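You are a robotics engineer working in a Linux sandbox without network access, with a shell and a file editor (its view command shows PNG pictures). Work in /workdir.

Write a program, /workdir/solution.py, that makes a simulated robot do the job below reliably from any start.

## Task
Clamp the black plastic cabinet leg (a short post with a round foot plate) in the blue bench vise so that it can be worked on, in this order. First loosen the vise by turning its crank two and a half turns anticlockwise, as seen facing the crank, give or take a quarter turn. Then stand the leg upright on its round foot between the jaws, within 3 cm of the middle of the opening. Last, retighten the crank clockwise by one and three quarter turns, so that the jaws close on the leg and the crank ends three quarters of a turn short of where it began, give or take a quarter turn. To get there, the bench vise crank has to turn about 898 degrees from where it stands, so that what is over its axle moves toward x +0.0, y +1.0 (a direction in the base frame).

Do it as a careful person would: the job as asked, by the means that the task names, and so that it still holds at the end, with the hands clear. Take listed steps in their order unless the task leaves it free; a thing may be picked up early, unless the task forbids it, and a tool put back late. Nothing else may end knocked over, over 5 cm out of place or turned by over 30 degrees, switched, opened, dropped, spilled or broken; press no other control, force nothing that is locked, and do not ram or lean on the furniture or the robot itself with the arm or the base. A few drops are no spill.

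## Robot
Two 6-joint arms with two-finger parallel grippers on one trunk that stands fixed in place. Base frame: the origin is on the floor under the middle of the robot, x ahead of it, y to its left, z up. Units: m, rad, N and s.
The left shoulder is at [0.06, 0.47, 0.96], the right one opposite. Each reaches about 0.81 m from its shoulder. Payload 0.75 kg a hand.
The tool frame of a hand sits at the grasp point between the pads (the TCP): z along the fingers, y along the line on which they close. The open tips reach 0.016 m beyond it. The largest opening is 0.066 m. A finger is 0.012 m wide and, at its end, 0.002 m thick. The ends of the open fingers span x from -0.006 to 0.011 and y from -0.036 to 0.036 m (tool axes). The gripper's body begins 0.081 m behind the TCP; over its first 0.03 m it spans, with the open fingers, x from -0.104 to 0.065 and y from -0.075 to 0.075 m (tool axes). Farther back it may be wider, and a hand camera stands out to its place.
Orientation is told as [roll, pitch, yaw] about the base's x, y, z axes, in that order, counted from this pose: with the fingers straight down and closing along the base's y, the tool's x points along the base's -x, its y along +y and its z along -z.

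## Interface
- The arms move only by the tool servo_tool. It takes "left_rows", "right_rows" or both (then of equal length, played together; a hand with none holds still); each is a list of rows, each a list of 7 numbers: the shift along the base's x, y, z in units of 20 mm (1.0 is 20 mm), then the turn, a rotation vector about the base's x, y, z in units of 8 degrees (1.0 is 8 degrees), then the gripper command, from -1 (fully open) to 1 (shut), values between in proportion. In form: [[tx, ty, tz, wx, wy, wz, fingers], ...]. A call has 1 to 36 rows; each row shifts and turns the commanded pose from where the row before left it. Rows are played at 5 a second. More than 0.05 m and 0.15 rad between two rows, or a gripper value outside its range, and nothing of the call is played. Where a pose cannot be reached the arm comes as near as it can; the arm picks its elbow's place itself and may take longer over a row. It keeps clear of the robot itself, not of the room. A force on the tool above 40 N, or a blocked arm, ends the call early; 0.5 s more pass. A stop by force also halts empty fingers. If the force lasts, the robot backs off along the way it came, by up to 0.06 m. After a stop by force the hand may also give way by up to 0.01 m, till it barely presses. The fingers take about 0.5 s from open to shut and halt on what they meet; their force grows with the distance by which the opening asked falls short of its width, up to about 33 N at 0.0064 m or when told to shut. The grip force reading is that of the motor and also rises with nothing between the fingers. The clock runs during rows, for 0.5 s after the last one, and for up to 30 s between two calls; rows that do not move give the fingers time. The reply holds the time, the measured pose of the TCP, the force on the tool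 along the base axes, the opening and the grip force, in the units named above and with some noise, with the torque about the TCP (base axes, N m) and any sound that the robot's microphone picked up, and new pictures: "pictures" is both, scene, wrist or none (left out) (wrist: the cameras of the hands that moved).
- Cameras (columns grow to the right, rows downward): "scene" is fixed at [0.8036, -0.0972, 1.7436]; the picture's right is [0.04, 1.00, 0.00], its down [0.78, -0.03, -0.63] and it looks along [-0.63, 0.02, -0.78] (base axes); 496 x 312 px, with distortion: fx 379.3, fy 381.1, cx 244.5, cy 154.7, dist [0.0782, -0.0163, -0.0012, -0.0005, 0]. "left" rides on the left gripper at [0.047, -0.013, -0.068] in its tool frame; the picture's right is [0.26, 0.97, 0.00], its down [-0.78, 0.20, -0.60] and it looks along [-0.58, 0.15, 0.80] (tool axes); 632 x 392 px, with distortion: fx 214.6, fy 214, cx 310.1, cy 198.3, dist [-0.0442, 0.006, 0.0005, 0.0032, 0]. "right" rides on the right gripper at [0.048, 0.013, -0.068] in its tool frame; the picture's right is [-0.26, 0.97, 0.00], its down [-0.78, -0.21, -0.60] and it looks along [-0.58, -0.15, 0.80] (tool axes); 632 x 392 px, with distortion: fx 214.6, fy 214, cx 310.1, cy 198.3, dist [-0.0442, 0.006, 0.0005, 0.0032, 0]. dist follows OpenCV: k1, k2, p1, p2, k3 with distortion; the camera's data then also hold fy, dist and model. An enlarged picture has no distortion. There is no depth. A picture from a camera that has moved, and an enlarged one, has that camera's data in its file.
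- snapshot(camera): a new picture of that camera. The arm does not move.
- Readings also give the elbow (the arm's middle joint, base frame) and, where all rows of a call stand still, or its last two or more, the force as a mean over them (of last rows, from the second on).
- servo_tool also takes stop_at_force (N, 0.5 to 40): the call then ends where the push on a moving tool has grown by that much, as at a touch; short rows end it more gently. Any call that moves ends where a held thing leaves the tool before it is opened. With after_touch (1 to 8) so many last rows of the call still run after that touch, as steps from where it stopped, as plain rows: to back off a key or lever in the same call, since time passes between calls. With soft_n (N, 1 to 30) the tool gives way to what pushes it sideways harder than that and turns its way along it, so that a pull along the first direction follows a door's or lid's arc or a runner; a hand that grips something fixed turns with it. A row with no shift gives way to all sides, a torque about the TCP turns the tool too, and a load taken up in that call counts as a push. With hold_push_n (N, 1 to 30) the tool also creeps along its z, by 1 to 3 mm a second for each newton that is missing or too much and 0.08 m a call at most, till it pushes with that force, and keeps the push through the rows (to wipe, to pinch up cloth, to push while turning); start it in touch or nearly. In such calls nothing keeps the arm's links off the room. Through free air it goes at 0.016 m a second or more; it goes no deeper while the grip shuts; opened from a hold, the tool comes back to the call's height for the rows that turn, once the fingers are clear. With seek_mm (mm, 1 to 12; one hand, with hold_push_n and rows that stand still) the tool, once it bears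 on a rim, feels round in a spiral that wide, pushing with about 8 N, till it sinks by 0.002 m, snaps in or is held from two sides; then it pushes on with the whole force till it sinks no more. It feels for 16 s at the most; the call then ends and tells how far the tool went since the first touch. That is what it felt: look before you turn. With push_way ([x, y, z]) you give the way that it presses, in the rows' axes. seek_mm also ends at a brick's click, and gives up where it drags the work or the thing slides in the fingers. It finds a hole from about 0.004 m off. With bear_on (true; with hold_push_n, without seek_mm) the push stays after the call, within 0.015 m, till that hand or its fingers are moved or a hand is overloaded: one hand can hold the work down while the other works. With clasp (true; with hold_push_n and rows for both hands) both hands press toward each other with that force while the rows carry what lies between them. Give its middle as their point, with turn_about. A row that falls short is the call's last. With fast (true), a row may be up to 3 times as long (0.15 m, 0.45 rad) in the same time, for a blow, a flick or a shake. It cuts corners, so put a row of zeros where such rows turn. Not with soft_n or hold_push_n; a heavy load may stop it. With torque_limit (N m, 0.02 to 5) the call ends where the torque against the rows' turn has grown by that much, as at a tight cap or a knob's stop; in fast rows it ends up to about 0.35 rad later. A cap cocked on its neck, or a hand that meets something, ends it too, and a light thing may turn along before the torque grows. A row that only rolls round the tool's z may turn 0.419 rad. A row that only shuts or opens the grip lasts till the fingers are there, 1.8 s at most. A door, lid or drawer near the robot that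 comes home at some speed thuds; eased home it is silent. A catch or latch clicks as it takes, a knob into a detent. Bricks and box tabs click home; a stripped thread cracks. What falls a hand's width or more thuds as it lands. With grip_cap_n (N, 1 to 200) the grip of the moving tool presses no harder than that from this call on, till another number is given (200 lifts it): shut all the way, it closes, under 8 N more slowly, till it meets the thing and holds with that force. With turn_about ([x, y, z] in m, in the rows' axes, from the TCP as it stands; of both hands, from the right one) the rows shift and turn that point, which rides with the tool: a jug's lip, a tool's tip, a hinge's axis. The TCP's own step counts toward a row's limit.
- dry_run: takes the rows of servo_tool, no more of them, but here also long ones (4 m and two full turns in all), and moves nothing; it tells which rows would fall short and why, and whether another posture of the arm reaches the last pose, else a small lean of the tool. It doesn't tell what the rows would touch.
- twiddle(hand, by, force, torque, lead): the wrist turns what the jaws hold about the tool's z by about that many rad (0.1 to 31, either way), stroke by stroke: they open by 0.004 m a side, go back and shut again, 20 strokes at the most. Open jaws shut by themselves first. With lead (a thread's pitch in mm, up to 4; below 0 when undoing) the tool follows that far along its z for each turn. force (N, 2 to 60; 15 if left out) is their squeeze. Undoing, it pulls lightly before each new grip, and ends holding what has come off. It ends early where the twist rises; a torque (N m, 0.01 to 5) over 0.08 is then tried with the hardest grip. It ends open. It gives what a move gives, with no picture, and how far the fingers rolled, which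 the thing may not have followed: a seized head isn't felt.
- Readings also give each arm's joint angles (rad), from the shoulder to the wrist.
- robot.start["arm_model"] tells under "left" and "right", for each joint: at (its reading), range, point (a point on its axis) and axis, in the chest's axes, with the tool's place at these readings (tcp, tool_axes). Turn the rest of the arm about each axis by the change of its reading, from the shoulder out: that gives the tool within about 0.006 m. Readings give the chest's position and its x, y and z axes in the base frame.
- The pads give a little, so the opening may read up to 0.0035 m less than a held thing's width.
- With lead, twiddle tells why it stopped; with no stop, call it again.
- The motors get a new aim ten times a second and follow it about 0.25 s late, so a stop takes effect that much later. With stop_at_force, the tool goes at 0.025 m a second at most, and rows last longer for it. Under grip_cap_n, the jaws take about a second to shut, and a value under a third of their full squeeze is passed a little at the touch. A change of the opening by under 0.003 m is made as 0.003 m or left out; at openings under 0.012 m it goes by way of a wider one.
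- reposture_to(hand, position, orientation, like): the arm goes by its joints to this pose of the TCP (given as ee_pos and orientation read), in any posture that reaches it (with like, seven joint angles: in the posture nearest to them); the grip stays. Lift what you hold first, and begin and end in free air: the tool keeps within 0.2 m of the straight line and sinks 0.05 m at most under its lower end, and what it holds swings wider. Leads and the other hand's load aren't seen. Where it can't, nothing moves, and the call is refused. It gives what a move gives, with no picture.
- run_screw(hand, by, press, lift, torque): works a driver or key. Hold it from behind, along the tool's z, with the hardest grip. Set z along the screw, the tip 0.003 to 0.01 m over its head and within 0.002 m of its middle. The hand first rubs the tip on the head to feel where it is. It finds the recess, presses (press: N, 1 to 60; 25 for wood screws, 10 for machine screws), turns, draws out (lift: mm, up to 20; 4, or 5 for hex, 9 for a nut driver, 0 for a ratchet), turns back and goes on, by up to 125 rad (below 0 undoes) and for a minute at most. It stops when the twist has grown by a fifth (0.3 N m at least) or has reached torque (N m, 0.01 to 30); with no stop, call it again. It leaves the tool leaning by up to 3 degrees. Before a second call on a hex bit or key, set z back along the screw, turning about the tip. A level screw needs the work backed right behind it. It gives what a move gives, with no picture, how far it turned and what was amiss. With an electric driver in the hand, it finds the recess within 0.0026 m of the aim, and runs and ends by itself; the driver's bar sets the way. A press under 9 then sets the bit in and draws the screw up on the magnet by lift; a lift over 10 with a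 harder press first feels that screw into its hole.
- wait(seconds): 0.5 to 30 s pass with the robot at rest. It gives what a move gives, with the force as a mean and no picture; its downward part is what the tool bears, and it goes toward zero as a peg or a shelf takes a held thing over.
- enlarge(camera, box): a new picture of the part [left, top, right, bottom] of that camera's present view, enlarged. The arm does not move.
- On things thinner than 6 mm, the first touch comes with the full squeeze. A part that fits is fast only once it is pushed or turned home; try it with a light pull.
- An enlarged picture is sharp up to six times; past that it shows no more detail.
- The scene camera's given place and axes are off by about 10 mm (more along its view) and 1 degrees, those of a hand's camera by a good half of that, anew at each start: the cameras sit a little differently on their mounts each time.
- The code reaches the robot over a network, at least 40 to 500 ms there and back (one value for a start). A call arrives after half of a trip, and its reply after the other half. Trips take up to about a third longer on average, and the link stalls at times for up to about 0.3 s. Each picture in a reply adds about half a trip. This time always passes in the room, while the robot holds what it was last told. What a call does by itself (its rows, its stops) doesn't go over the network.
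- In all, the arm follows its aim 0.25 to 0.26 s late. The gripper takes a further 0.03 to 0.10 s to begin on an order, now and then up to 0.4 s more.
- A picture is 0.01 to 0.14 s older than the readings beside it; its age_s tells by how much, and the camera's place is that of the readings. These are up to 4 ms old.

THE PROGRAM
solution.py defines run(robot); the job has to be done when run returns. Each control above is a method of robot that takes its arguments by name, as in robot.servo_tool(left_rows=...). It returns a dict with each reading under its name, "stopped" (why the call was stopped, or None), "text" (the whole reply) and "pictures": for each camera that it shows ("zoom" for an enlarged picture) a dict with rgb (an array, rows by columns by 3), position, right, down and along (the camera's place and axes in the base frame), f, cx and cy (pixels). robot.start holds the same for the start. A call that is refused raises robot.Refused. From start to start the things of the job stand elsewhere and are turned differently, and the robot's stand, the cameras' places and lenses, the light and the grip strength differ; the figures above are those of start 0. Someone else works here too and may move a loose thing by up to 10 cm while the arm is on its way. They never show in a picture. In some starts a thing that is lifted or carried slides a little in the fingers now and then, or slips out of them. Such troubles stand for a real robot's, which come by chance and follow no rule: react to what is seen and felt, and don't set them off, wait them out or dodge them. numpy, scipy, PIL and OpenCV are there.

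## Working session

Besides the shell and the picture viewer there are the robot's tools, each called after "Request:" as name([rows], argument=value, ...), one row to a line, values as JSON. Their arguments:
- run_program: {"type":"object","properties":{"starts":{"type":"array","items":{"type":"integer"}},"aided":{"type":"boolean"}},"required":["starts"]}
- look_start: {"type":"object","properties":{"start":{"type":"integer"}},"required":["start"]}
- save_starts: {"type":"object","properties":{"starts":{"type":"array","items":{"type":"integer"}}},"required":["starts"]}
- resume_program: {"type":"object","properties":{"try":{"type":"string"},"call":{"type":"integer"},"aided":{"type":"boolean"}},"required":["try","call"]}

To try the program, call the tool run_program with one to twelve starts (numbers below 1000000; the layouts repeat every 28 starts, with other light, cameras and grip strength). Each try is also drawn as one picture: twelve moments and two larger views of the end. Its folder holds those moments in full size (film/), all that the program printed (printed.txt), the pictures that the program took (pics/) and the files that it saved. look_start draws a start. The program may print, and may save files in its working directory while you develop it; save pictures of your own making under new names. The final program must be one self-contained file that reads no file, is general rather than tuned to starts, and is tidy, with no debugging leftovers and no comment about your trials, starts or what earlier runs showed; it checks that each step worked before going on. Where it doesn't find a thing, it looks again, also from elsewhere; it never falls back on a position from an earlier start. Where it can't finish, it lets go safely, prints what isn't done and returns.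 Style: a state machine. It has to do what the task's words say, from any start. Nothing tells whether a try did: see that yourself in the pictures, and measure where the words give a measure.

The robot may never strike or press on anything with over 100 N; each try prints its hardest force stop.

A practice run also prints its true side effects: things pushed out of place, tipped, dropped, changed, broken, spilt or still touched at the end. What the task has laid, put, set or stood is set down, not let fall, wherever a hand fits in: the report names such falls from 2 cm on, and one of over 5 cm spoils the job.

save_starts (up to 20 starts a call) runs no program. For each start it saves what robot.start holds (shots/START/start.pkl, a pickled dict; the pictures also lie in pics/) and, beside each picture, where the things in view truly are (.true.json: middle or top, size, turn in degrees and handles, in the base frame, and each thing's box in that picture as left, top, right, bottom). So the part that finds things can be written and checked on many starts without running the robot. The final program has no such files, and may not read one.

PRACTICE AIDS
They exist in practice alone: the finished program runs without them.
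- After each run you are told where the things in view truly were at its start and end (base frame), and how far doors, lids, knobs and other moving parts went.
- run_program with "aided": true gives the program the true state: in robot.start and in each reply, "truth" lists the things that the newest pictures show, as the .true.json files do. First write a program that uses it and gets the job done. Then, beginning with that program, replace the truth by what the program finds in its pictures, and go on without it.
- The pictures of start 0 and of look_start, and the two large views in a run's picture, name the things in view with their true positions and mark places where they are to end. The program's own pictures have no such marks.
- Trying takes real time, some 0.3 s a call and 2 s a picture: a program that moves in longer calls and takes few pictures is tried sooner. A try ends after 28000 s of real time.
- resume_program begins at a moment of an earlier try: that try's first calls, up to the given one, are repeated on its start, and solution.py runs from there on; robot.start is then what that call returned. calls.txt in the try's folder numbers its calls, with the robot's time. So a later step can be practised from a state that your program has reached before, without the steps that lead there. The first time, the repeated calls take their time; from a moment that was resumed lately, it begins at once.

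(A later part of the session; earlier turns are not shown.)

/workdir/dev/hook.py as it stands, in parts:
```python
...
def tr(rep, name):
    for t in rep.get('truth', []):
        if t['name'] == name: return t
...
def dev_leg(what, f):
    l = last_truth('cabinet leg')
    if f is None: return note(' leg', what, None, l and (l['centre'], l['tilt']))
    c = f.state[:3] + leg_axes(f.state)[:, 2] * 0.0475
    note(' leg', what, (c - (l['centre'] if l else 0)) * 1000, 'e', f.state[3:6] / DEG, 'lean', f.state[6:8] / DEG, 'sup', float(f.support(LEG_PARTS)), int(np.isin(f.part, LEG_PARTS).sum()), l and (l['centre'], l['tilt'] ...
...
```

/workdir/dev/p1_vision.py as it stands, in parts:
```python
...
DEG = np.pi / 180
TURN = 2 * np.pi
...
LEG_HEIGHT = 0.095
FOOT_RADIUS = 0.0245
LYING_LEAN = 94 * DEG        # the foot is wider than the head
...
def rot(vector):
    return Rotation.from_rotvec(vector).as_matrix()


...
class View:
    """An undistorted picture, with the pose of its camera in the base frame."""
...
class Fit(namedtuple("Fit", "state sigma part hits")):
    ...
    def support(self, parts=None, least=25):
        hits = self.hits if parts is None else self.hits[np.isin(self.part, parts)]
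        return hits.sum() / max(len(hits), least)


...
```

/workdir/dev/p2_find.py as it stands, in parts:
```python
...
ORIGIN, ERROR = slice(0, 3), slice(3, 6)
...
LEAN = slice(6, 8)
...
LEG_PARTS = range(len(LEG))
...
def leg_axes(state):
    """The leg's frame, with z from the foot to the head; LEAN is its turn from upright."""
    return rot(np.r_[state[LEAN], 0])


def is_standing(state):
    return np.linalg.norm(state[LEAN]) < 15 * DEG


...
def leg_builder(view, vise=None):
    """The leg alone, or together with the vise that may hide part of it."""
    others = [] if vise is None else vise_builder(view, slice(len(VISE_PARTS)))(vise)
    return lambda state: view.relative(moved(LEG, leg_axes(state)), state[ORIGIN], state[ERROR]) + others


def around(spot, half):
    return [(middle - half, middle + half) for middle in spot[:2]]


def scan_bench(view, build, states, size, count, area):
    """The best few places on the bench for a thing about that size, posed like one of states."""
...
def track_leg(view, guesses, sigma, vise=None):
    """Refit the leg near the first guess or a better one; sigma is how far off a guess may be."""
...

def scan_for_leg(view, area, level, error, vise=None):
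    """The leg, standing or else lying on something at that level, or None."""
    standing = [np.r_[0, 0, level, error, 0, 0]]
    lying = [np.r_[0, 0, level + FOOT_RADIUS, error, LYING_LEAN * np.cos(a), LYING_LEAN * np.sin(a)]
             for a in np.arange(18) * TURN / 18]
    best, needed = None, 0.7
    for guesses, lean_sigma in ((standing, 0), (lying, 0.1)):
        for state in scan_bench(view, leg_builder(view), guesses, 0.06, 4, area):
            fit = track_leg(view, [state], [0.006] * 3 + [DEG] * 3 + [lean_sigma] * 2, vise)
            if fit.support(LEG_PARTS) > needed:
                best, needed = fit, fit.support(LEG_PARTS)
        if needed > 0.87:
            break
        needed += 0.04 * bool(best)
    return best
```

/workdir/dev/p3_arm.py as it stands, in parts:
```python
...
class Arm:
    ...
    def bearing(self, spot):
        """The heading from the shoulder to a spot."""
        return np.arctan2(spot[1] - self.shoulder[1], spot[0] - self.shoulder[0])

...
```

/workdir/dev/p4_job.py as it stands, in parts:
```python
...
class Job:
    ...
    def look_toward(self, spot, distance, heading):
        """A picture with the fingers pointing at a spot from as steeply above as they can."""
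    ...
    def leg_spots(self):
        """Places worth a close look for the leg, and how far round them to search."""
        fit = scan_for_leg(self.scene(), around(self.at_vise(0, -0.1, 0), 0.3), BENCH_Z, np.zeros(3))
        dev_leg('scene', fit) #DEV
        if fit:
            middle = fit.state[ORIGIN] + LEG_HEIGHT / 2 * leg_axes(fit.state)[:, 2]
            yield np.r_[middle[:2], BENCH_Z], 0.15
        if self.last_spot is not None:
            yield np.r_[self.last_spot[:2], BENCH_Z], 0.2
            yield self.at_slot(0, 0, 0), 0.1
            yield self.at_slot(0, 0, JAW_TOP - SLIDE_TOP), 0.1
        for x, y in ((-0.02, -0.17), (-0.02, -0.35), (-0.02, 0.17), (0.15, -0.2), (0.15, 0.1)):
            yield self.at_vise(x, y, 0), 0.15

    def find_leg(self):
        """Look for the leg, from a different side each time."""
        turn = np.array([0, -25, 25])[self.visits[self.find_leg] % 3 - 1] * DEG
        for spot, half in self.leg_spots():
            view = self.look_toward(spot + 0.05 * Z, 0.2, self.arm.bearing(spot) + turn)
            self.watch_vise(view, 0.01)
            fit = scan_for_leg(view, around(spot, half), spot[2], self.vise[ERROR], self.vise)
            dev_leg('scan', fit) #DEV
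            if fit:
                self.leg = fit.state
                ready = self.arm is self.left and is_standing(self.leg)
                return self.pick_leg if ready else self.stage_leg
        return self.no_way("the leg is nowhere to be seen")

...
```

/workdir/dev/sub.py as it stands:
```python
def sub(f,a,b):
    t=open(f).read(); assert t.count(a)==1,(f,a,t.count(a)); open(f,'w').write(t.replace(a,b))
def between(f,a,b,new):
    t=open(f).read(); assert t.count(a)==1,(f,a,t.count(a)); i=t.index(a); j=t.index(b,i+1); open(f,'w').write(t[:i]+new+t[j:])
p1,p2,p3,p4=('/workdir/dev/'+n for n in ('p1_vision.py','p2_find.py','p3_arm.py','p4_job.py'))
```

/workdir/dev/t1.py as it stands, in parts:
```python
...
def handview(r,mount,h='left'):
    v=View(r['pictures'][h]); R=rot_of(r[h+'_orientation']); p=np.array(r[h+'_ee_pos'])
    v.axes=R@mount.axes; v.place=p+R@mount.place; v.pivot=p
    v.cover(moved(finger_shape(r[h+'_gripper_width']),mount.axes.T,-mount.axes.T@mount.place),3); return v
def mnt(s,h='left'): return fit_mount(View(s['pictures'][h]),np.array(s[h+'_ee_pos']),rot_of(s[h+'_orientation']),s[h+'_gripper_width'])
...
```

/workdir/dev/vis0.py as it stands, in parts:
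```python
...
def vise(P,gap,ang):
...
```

View /workdir/v/a.png

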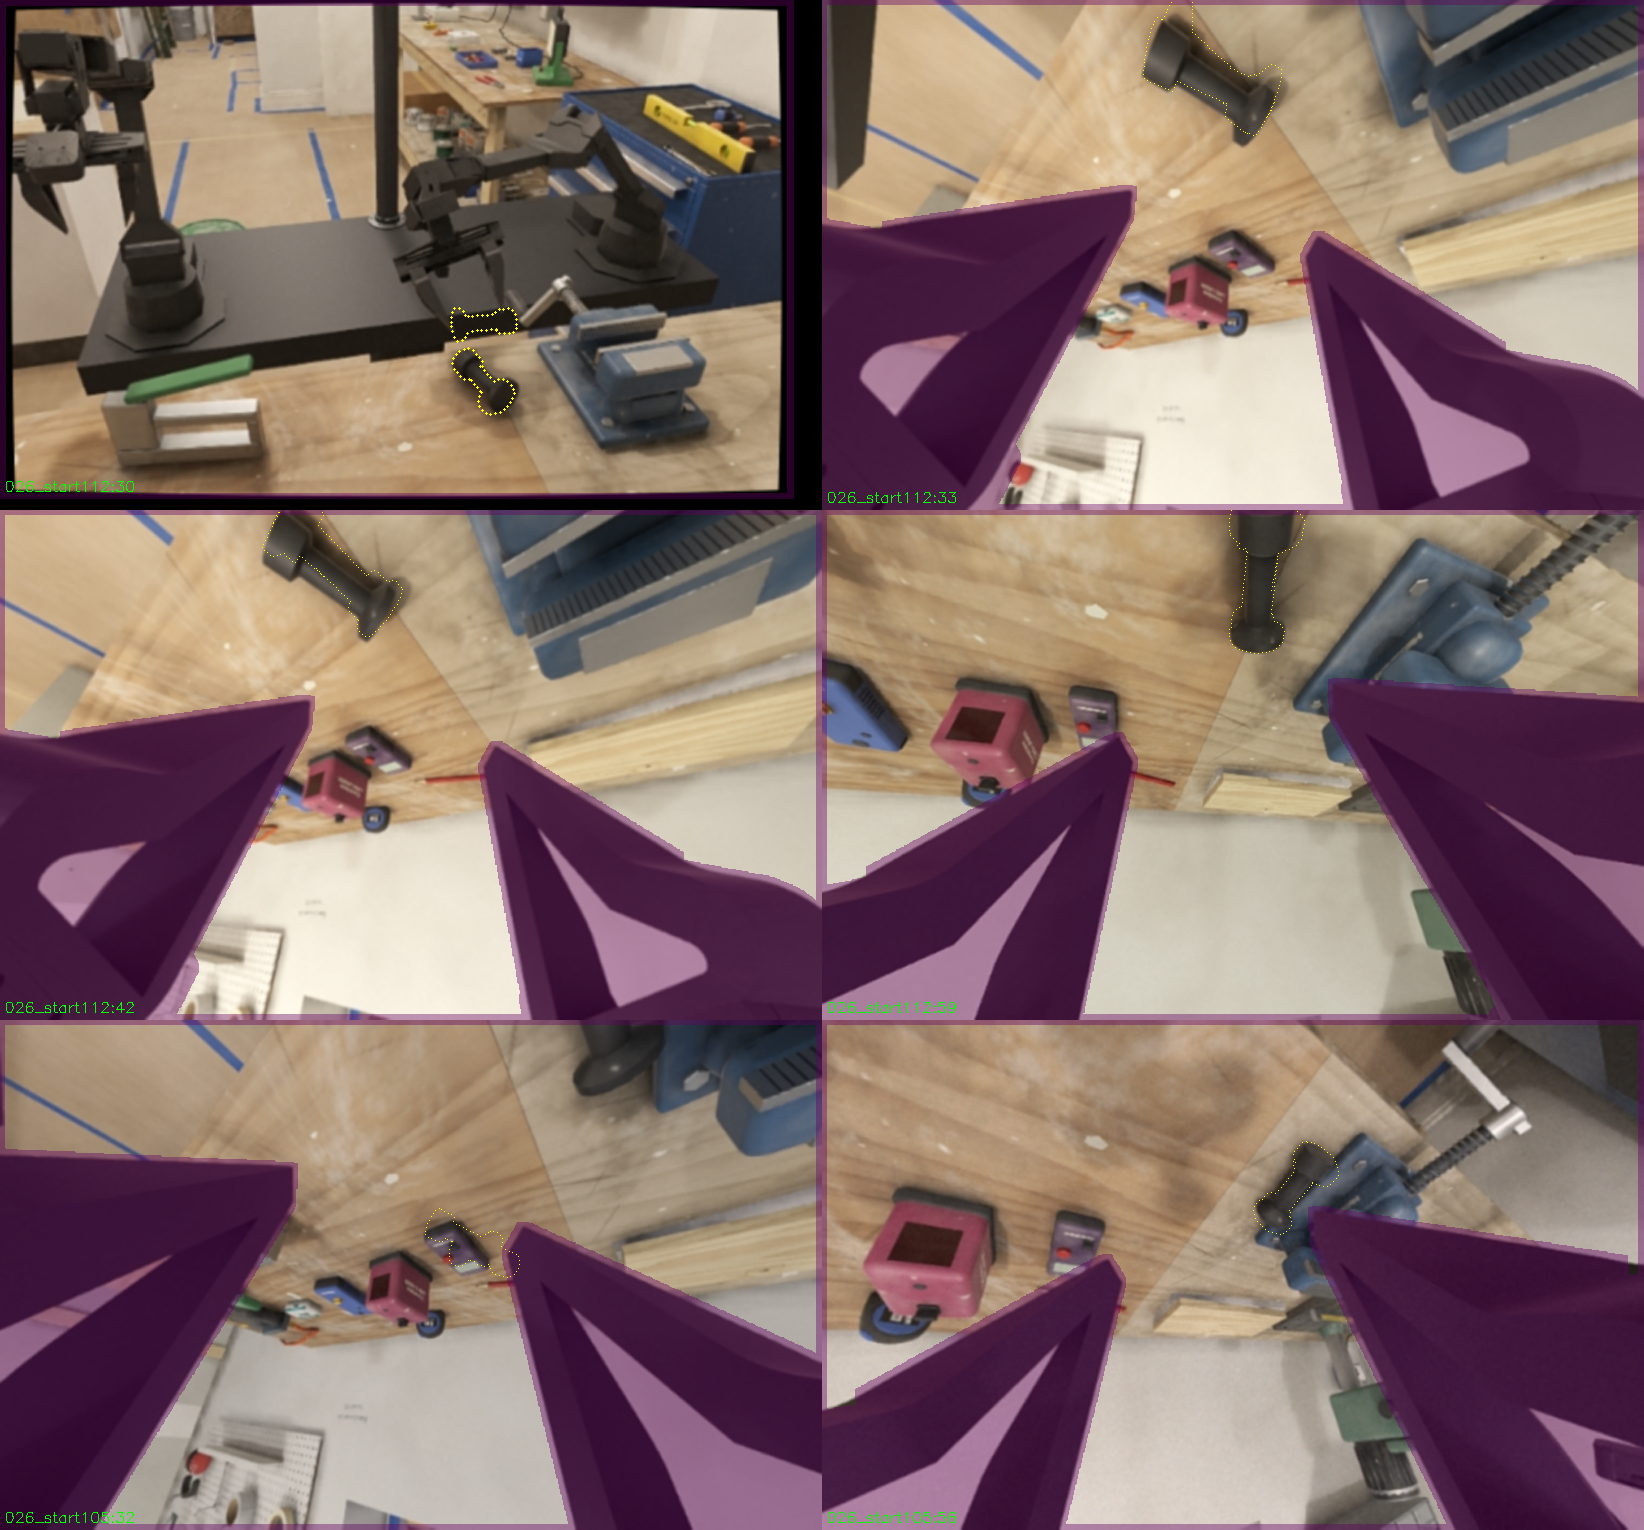

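```bash
cd /workdir/dev; export OMP_NUM_THREADS=1 OPENBLAS_NUM_THREADS=1; python3 - <<'E'
from sub import *
t=open(p2).read(); i=t.index('def scan_for_leg'); open(p2,'w').write(t[:i]+'''def swivelled(state, angle):
    """The leg turned about the vertical through its middle."""
    turn, half = rot(angle * Z), LEG_HEIGHT / 2 * leg_axes(state)[:, 2]
    return np.r_[state[ORIGIN] + half - turn @ half, state[ERROR], turn[:2, :2] @ state[LEAN]]


def scan_for_leg(view, area, level, error, vise=None, needed=0.7):
    """The leg, standing or else lying on something at that level, or None."""
    def rating(fit):
        return fit.support(LEG_PARTS, 25 if is_standing(fit.state) else 35)

    build, sigma = leg_builder(view), [0.006] * 3 + [DEG] * 3
    standing = np.r_[0, 0, level, error, 0, 0]
    fits = [track_leg(view, [state], sigma + [0, 0], vise)
            for state in scan_bench(view, build, [standing], 0.06, 4, area)]
    if max(map(rating, fits), default=0) < 0.87:
        lying = np.r_[0, 0, level + FOOT_RADIUS, error, LYING_LEAN, 0]
        guesses = [swivelled(lying, angle) for angle in np.arange(18) * TURN / 18]
        for state, end in itertools.product(scan_bench(view, build, guesses, 0.06, 4, area), (0, np.pi)):
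            near_by = [swivelled(state, end + turn * DEG) for turn in (0, -10, 10, -20, 20)]
            fits.append(track_leg(view, near_by, sigma + [0.1, 0.1], vise))
    best = max(fits, key=rating, default=None)
    return best if best and rating(best) > needed else None
''')
sub(p4,"BENCH_Z, np.zeros(3))\n        dev_leg('scene'","BENCH_Z, np.zeros(3), needed=0.5)\n        dev_leg('scene'")
sub(p4,'''            view = self.look_toward(spot + 0.05 * Z, 0.2, self.arm.bearing(spot) + turn)''','''            heading = self.arm.bearing(spot) + turn
            view = self.look_toward(spot + rot(heading * Z) @ [-0.05, 0, 0.04], 0.2, heading)''')
E
cd ..; cat > dev/t15.py <<'E'
# scan_for_leg on all logged search pictures
from t1 import *
import re
for run in sorted(sum([glob.glob('runs/'+a+'*') for a in sys.argv[1:]],[])):
    L=pickle.load(open(f'{run}/log.pkl','rb')); M={s:mnt(L[0],s)[0] for s in ('left','right')}; out=[]; O=np.array(tr(L[0],'bench vise jaw')['centre'])+[0.0735,0,-0.073]
    num=lambda s: np.array(s.split(),float); vise=None; n=0
    for line in open(run+'/out.txt'):
        k=re.match(r'\[(\d+)\]  vise \[(.*?)\] \[(.*?)\] yaw (\S+) gap (\S+)',line)
        if k: vise=np.r_[O+num(k[2])/1000,num(k[3])*DEG,float(k[4])*DEG,float(k[5])/1000,0]
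        k=re.match(r'\[(\d+)\]  leg (scan|scene)',line)
        if not k: continue
        i=int(k[1]); r=L[i]; l=tr(r,'cabinet leg'); side=[k for k in r['pictures']][0]
        c=np.array(l['centre']) if l else O
        if n>=14: break
        n+=1; t=time.time()
        if side=='scene': f=scan_for_leg(View(r['pictures']['scene']),around(O+[0,-0.1,0],0.3),0.88,np.zeros(3),needed=0.3)
        else: f=scan_for_leg(handview(r,M[side],side),around(c+0.02,0.2),0.88,vise[3:6],vise,needed=0.3)
        out.append(f"{i}{side[0]}{'_' if l and l['tilt']>45 else '|' if l else 'x'} "+('None' if f is None else f"{np.linalg.norm(f.state[:3]+0.0475*leg_axes(f.state)[:,2]-c)*1000:.0f}{'|' if is_standing(f.state) else '_'}{f.support(LEG_PARTS,25 if is_standing(f.state) else 35):.2f}"))
    print(run[5:],', '.join(out),round(time.time()-t),flush=True)
E
timeout 570 python3 dev/t15.py 026_start11 > /tmp/a & timeout 570 python3 dev/t15.py 026_start10 024_start102 > /tmp/b; wait; cat /tmp/a /tmp/b
```

```text
026_start112 5s| 14|0.86, 8l| 3|1.00, 30s_ 18_0.83, 33l_ 4_0.68, 36l_ 18_0.45, 39l_ 23_0.51, 42l_ 7_0.67, 45l_ 280_0.47, 48l_ 262_0.31, 51l_ 254_0.38, 54l_ 261_0.59, 56s_ 9_0.91, 59r_ 10_0.85, 62r_ 154|0.38 5
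026_start114 5s| 22|0.84, 8l| 3|0.97, 26s_ 152|0.52, 29l_ 5_0.91, 87s| 25|0.92, 90l| 4|0.95 1
026_start118 5s| 27|0.81, 8l| 5|0.96, 28s_ 27_0.80, 31l_ 5_0.77, 147s| 28|0.81, 150l| 7|0.87 1
024_start102 5s| 16|1.00, 8l| 2|1.00, 32s_ 17_0.57, 35l_ 5_0.97, 39s_ 16_0.69, 42r_ 279_0.37, 45r_ 149|0.40, 48r_ 2_0.87, 55s_ 16_0.71, 58l_ 296_0.49, 61l_ 292_0.46, 64l_ 4_1.00, 68s_ 16_0.69, 71r_ None 4
026_start102 5s| 16|1.00, 8l| 2|1.00, 26s| 920|0.60, 29lx 131|0.32, 32lx 80|0.41, 35lx 82|0.38, 38lx None, 41lx 259_0.33, 44lx None, 47lx 222_0.30, 50lx 96_0.40, 52sx 355_0.50, 55rx None, 58rx 96|0.44 6
026_start104 5s| 16|1.00, 8l| 5|1.00, 30s_ 20_0.69, 33l_ 3_0.84, 78s_ 16_0.86, 81l_ 8_0.75, 84l_ 5_0.72, 87l_ None, 90l_ 154|0.44, 93l_ None, 96l_ None, 99l_ 6_0.71, 102l_ None, 105l_ None 5
026_start105 5s| 19|1.00, 8l| 3|0.96, 29s_ 25_0.56, 32l_ 295_0.46, 35l_ 8_0.85, 38l_ 11_0.80, 41l_ 3_0.83, 43s_ 22_0.69, 46r_ 6_0.76, 48s_ 22_0.67, 51l_ 9_0.91, 53s_ 19_0.81, 56r_ 9_0.54, 59r_ 68_0.38 5
```

```bash
cd /workdir; sed -i 's/vise=None, needed=0.7)/vise=None, needed=0.65)/' dev/p2_find.py; for s in 104 118 114; do echo == $s; sed -n '/MARK laid/,$p' runs/026_start$s/out.txt | grep -v " vise \|None" | cut -c1-175 | head -42; done
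```

```text
== 104
[29] MARK laid 211.88
[29] STATE find_leg
[30]  leg scene [-1.3 20.3 -7.7] e [ 0.1 -0.5 -0.2] lean [ 46.3 -80.9] sup 0.79 33 ([0.441, -0.062, 0.91], 85)
[33]  leg scan [-1.5 -2.6  0.4] e [1.  0.2 0.2] lean [ 50.1 -78.1] sup 0.81 70 ([0.449, -0.057, 0.901], 94)
[33] STATE stage_leg
[51] grasps 18
[52] stage left 46.00 [ 38.  -13.7] -1.00 [499.6 387.  905. ] [-1.  0. -0.] [ 0.4 -0.4 -0.8]
[55]  leg near [-2.1 -3.  -1. ] e [1.  0.3 0.1] lean [ 51.7 -79. ] sup 0.87 107 ([0.449, -0.057, 0.901], 94)
[58]  leg near [-3.  -2.9 -0.1] e [1.1 0.3 0. ] lean [ 51. -79.] sup 0.83 127 ([0.449, -0.057, 0.901], 94)
[60]  leg near [-3.1 -2.4 -0. ] e [ 1.2  0.4 -0.1] lean [ 51.2 -78.9] sup 0.82 153 ([0.449, -0.057, 0.901], 94)
[65]  leg held [-2.6 -1.5  1.3] e [1.1 0.6 1.3] lean [-87.7 -66.7] sup 0.94 107 ([0.36, 0.064, 1.085], 111)
[74] put [ 0.4 -1.5 -1.9] true [-46.5 181.  -86.5] tilt 94 yaw 7.0 w 21.9 F [-3.  2. 16.]
[77] STATE find_leg
[78]  leg scene [ 5.5 12.6 -0.8] e [-0.2 -0.1 -0.2] lean [-13.5 -95. ] sup 0.79 34 ([0.454, 0.381, 0.901], 94)
[105] STATE change_hands
[106] STATE calibrate
[106] STATE find_leg
[107]  leg scene [ 6.8 11.3 -0.7] e [-0.2 -0.2 -0.2] lean [-13.7 -94.8] sup 0.76 34 ([0.454, 0.381, 0.901], 94)
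[126] STATE change_hands
[127] STATE find_leg
[128]  leg scene [ 6.8 11.3 -0.8] e [-0.2 -0.2 -0.2] lean [-13.8 -94.9] sup 0.79 34 ([0.454, 0.381, 0.901], 94)
[134]  leg scan [ 2.1 -0.4  0.7] e [ 0.8  0.6 -0.2] lean [ -4.5 -93.5] sup 0.84 75 ([0.454, 0.381, 0.901], 94)
[134] STATE stage_leg
[258] grasps 93
[259] stage left 81.00 [38.   6.3] -1.00 [457.4   9.9 880.4] [0. 0. 1.] [ 0.6 -0.3 -0.7]
[262]  leg near [-3.1 -3.9  0.7] e [ 0.8  0.5 -0. ] lean [ -4.7 -93.1] sup 0.94 98 ([0.454, 0.381, 0.901], 94)
[264]  leg near [-2.8 -3.5  0.3] e [ 0.8  0.5 -0. ] lean [ -4.6 -93.2] sup 0.94 100 ([0.454, 0.381, 0.901], 94)
[267]  leg near [-3.2 -3.2  0. ] e [0.8 0.4 0. ] lean [ -4.7 -93.1] sup 0.83 106 ([0.454, 0.381, 0.901], 94)
[273]  leg held [-1.4 -0.4  3.3] e [0.8 0.7 0.4] lean [-25. -97.] sup 0.97 88 ([0.456, 0.374, 1.104], 100)
[282] put [ 1.4 -0.3 -2.2] true [ -35.5 -188.   -59.5] tilt 0 yaw 6.0 w 36.4 F [ 1. -3.  7.]
[285] STATE find_leg
[286]  leg scene [-1.3 17.1  0.1] e [-0.1 -0.  -0.1] lean [0. 0.] sup 1.00 31 ([0.465, 0.012, 0.927], 0)
[289]  leg scan [ 0.3 -2.3  0.8] e [0.7 0.4 0.2] lean [0. 0.] sup 1.00 62 ([0.465, 0.012, 0.927], 0)
[289] STATE pick_leg
[291] MARK ok
== 118
[27] MARK laid 152.30
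[27] STATE find_leg
[28]  leg scene [ -1.8 -26.9  -2.1] e [-0.1 -0.4  0.1] lean [-50.1 -80.6] sup 0.88 32 ([0.377, 0.028, 0.903], 94)
[31]  leg scan [ 0.7 -2.6 -0.9] e [0.3 1.  0.3] lean [-51.3 -79.6] sup 0.73 70 ([0.376, 0.025, 0.901], 94)
[31] STATE stage_leg
[121] grasps 90
[122] stage left 81.00 [ 38. -35.] -1.00 [354.4  54.1 879.6] [0. 0. 1.] [ 0.6 -0.4 -0.7]
[125]  leg near [ -6.1 -10.3   1.6] e [0.5 1.1 0.9] lean [-54.1 -76. ] sup 0.88 72 ([0.376, 0.025, 0.901], 94)
[128]  leg near [ -6.5 -10.    1.3] e [0.4 1.  0.9] lean [-53.8 -75.8] sup 0.77 88 ([0.376, 0.025, 0.901], 94)
[130]  leg near [-7.2 -9.8  1.7] e [0.5 1.1 1. ] lean [-54.1 -76.2] sup 0.67 87 ([0.376, 0.025, 0.901], 94)
[135]  leg held [-3.8 -6.7  1.4] e [-0.1  1.1 -0.1] lean [-82.5 -53. ] sup 0.82 61 ([0.354, 0.028, 1.094], 98)
[143] put [-1.5  0.1  0.7] true [ -36.5 -183.   -59.5] tilt 1 yaw 41.0 w 35.7 F [-1. -2. 10.]
[146] STATE find_leg
[147]  leg scene [  0.  -28.3   1. ] e [ 0.  -0.4 -0. ] lean [0. 0.] sup 0.81 32 ([0.364, 0.067, 0.927], 0)
[150]  leg scan [ 0.1 -3.7 -0.6] e [-0.2  1.4 -0.1] lean [0. 0.] sup 0.87 55 ([0.364, 0.067, 0.927], 0)
[150] STATE pick_leg
[152] MARK ok
== 114
[25] MARK laid 192.42
[25] STATE find_leg
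[29]  leg scan [-1.6 -1.4  0.3] e [ 2.9 -3.  -0.3] lean [ 11.3 -93.1] sup 0.75 57 ([0.438, 0.185, 0.901], 94)
[29] STATE stage_leg
[59] grasps 30
[61] stage left 81.00 [38.   2.5] -1.00 [453.6 108.7 879.8] [0. 0. 1.] [ 0.7 -0.2 -0.7]
[64]  leg near [-1.9  9.8 -4.1] e [ 2.8 -3.5 -0.6] lean [ 10.9 -93.3] sup 0.92 87 ([0.438, 0.185, 0.901], 94)
[66]  leg near [-1.1 10.  -3.7] e [ 2.8 -3.5 -0.6] lean [ 11.4 -93.3] sup 0.88 90 ([0.438, 0.185, 0.901], 94)
[70]  leg near [-0.5 10.2 -3.4] e [ 2.8 -3.4 -0.6] lean [ 12.  -93.3] sup 0.82 90 ([0.438, 0.185, 0.901], 94)
[75]  leg held [-0.3  2.6  3.2] e [ 2.4 -3.  -3.8] lean [-66.5 -70.6] sup 0.97 59 ([0.44, 0.163, 1.096], 96)
[83] put [ 0.1 -0.3  0.7] true [ -44.5 -204.   -56.5] tilt 11 yaw 5.0 w 36.1 F [ 0. -2. 10.]
[86] STATE find_leg
[87]  leg scene [ 14.5 -16.4   0.2] e [ 0.  0. -0.] lean [0. 0.] sup 0.92 23 ([0.465, 0.093, 0.927], 0)
[90]  leg scan [-0.  -0.6  3.9] e [ 3.3 -2.6 -0.7] lean [0. 0.] sup 0.94 64 ([0.465, 0.093, 0.927], 0)
[90] STATE pick_leg
[92] MARK ok
```

```bash
cd /workdir; ls; ls dev; cat dev/mk.sh; wc -l dev/p*.py; ls runs | tail -20
```

```text
dev
pics
runs
shots
solution.py
start0
v
F1.pkl
P1.json
ba0.py
ba1.py
base.py
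c0.py
c1.py
cr.sh
cs.py
dbg.py
dist.py
dist2.py
dist3.py
e1.py
e2.py
e3.py
e4.py
e5.py
f0.py
f1.py
f2.py
hook.py
ik.py
lk.py
mk.sh
mont.py
p1_vision.py
p2_find.py
p3_arm.py
p4_job.py
p4_old.txt
p4_v21.txt
p4_v25.txt
show.sh
sub.py
t1.py
t10.py
t11.py
t12.py
t13.py
t14.py
t15.py
t2.py
t3.py
t4.py
t5.py
t6.py
t7.py
t8.py
t9.py
tb.py
tb1.py
tb2.py
tb3.py
vis0.py
x1.py
x2.py
x3.py
x4.py
#!/bin/bash
# mk.sh dev | final
cd /workdir
if [ "$1" = final ]; then cat dev/p1_vision.py dev/p2_find.py dev/p3_arm.py dev/p4_job.py | grep -v '#DEV$' > solution.py
else cat dev/p1_vision.py dev/p2_find.py dev/p3_arm.py dev/p4_job.py $2 dev/hook.py > solution.py; fi
python -c "import solution"; rm -rf __pycache__; wc -l solution.py
  327 dev/p1_vision.py
  169 dev/p2_find.py
  193 dev/p3_arm.py
  693 dev/p4_job.py
 1382 total
023_start66
023_start83
024_start100
024_start101
024_start102
024_start103
025_start1008
025_start1017
025_start1020
025_start1025
025_start1027
025_start1032
025_start1034
025_start1035
026_start102
026_start104
026_start105
026_start112
026_start114
026_start118
```

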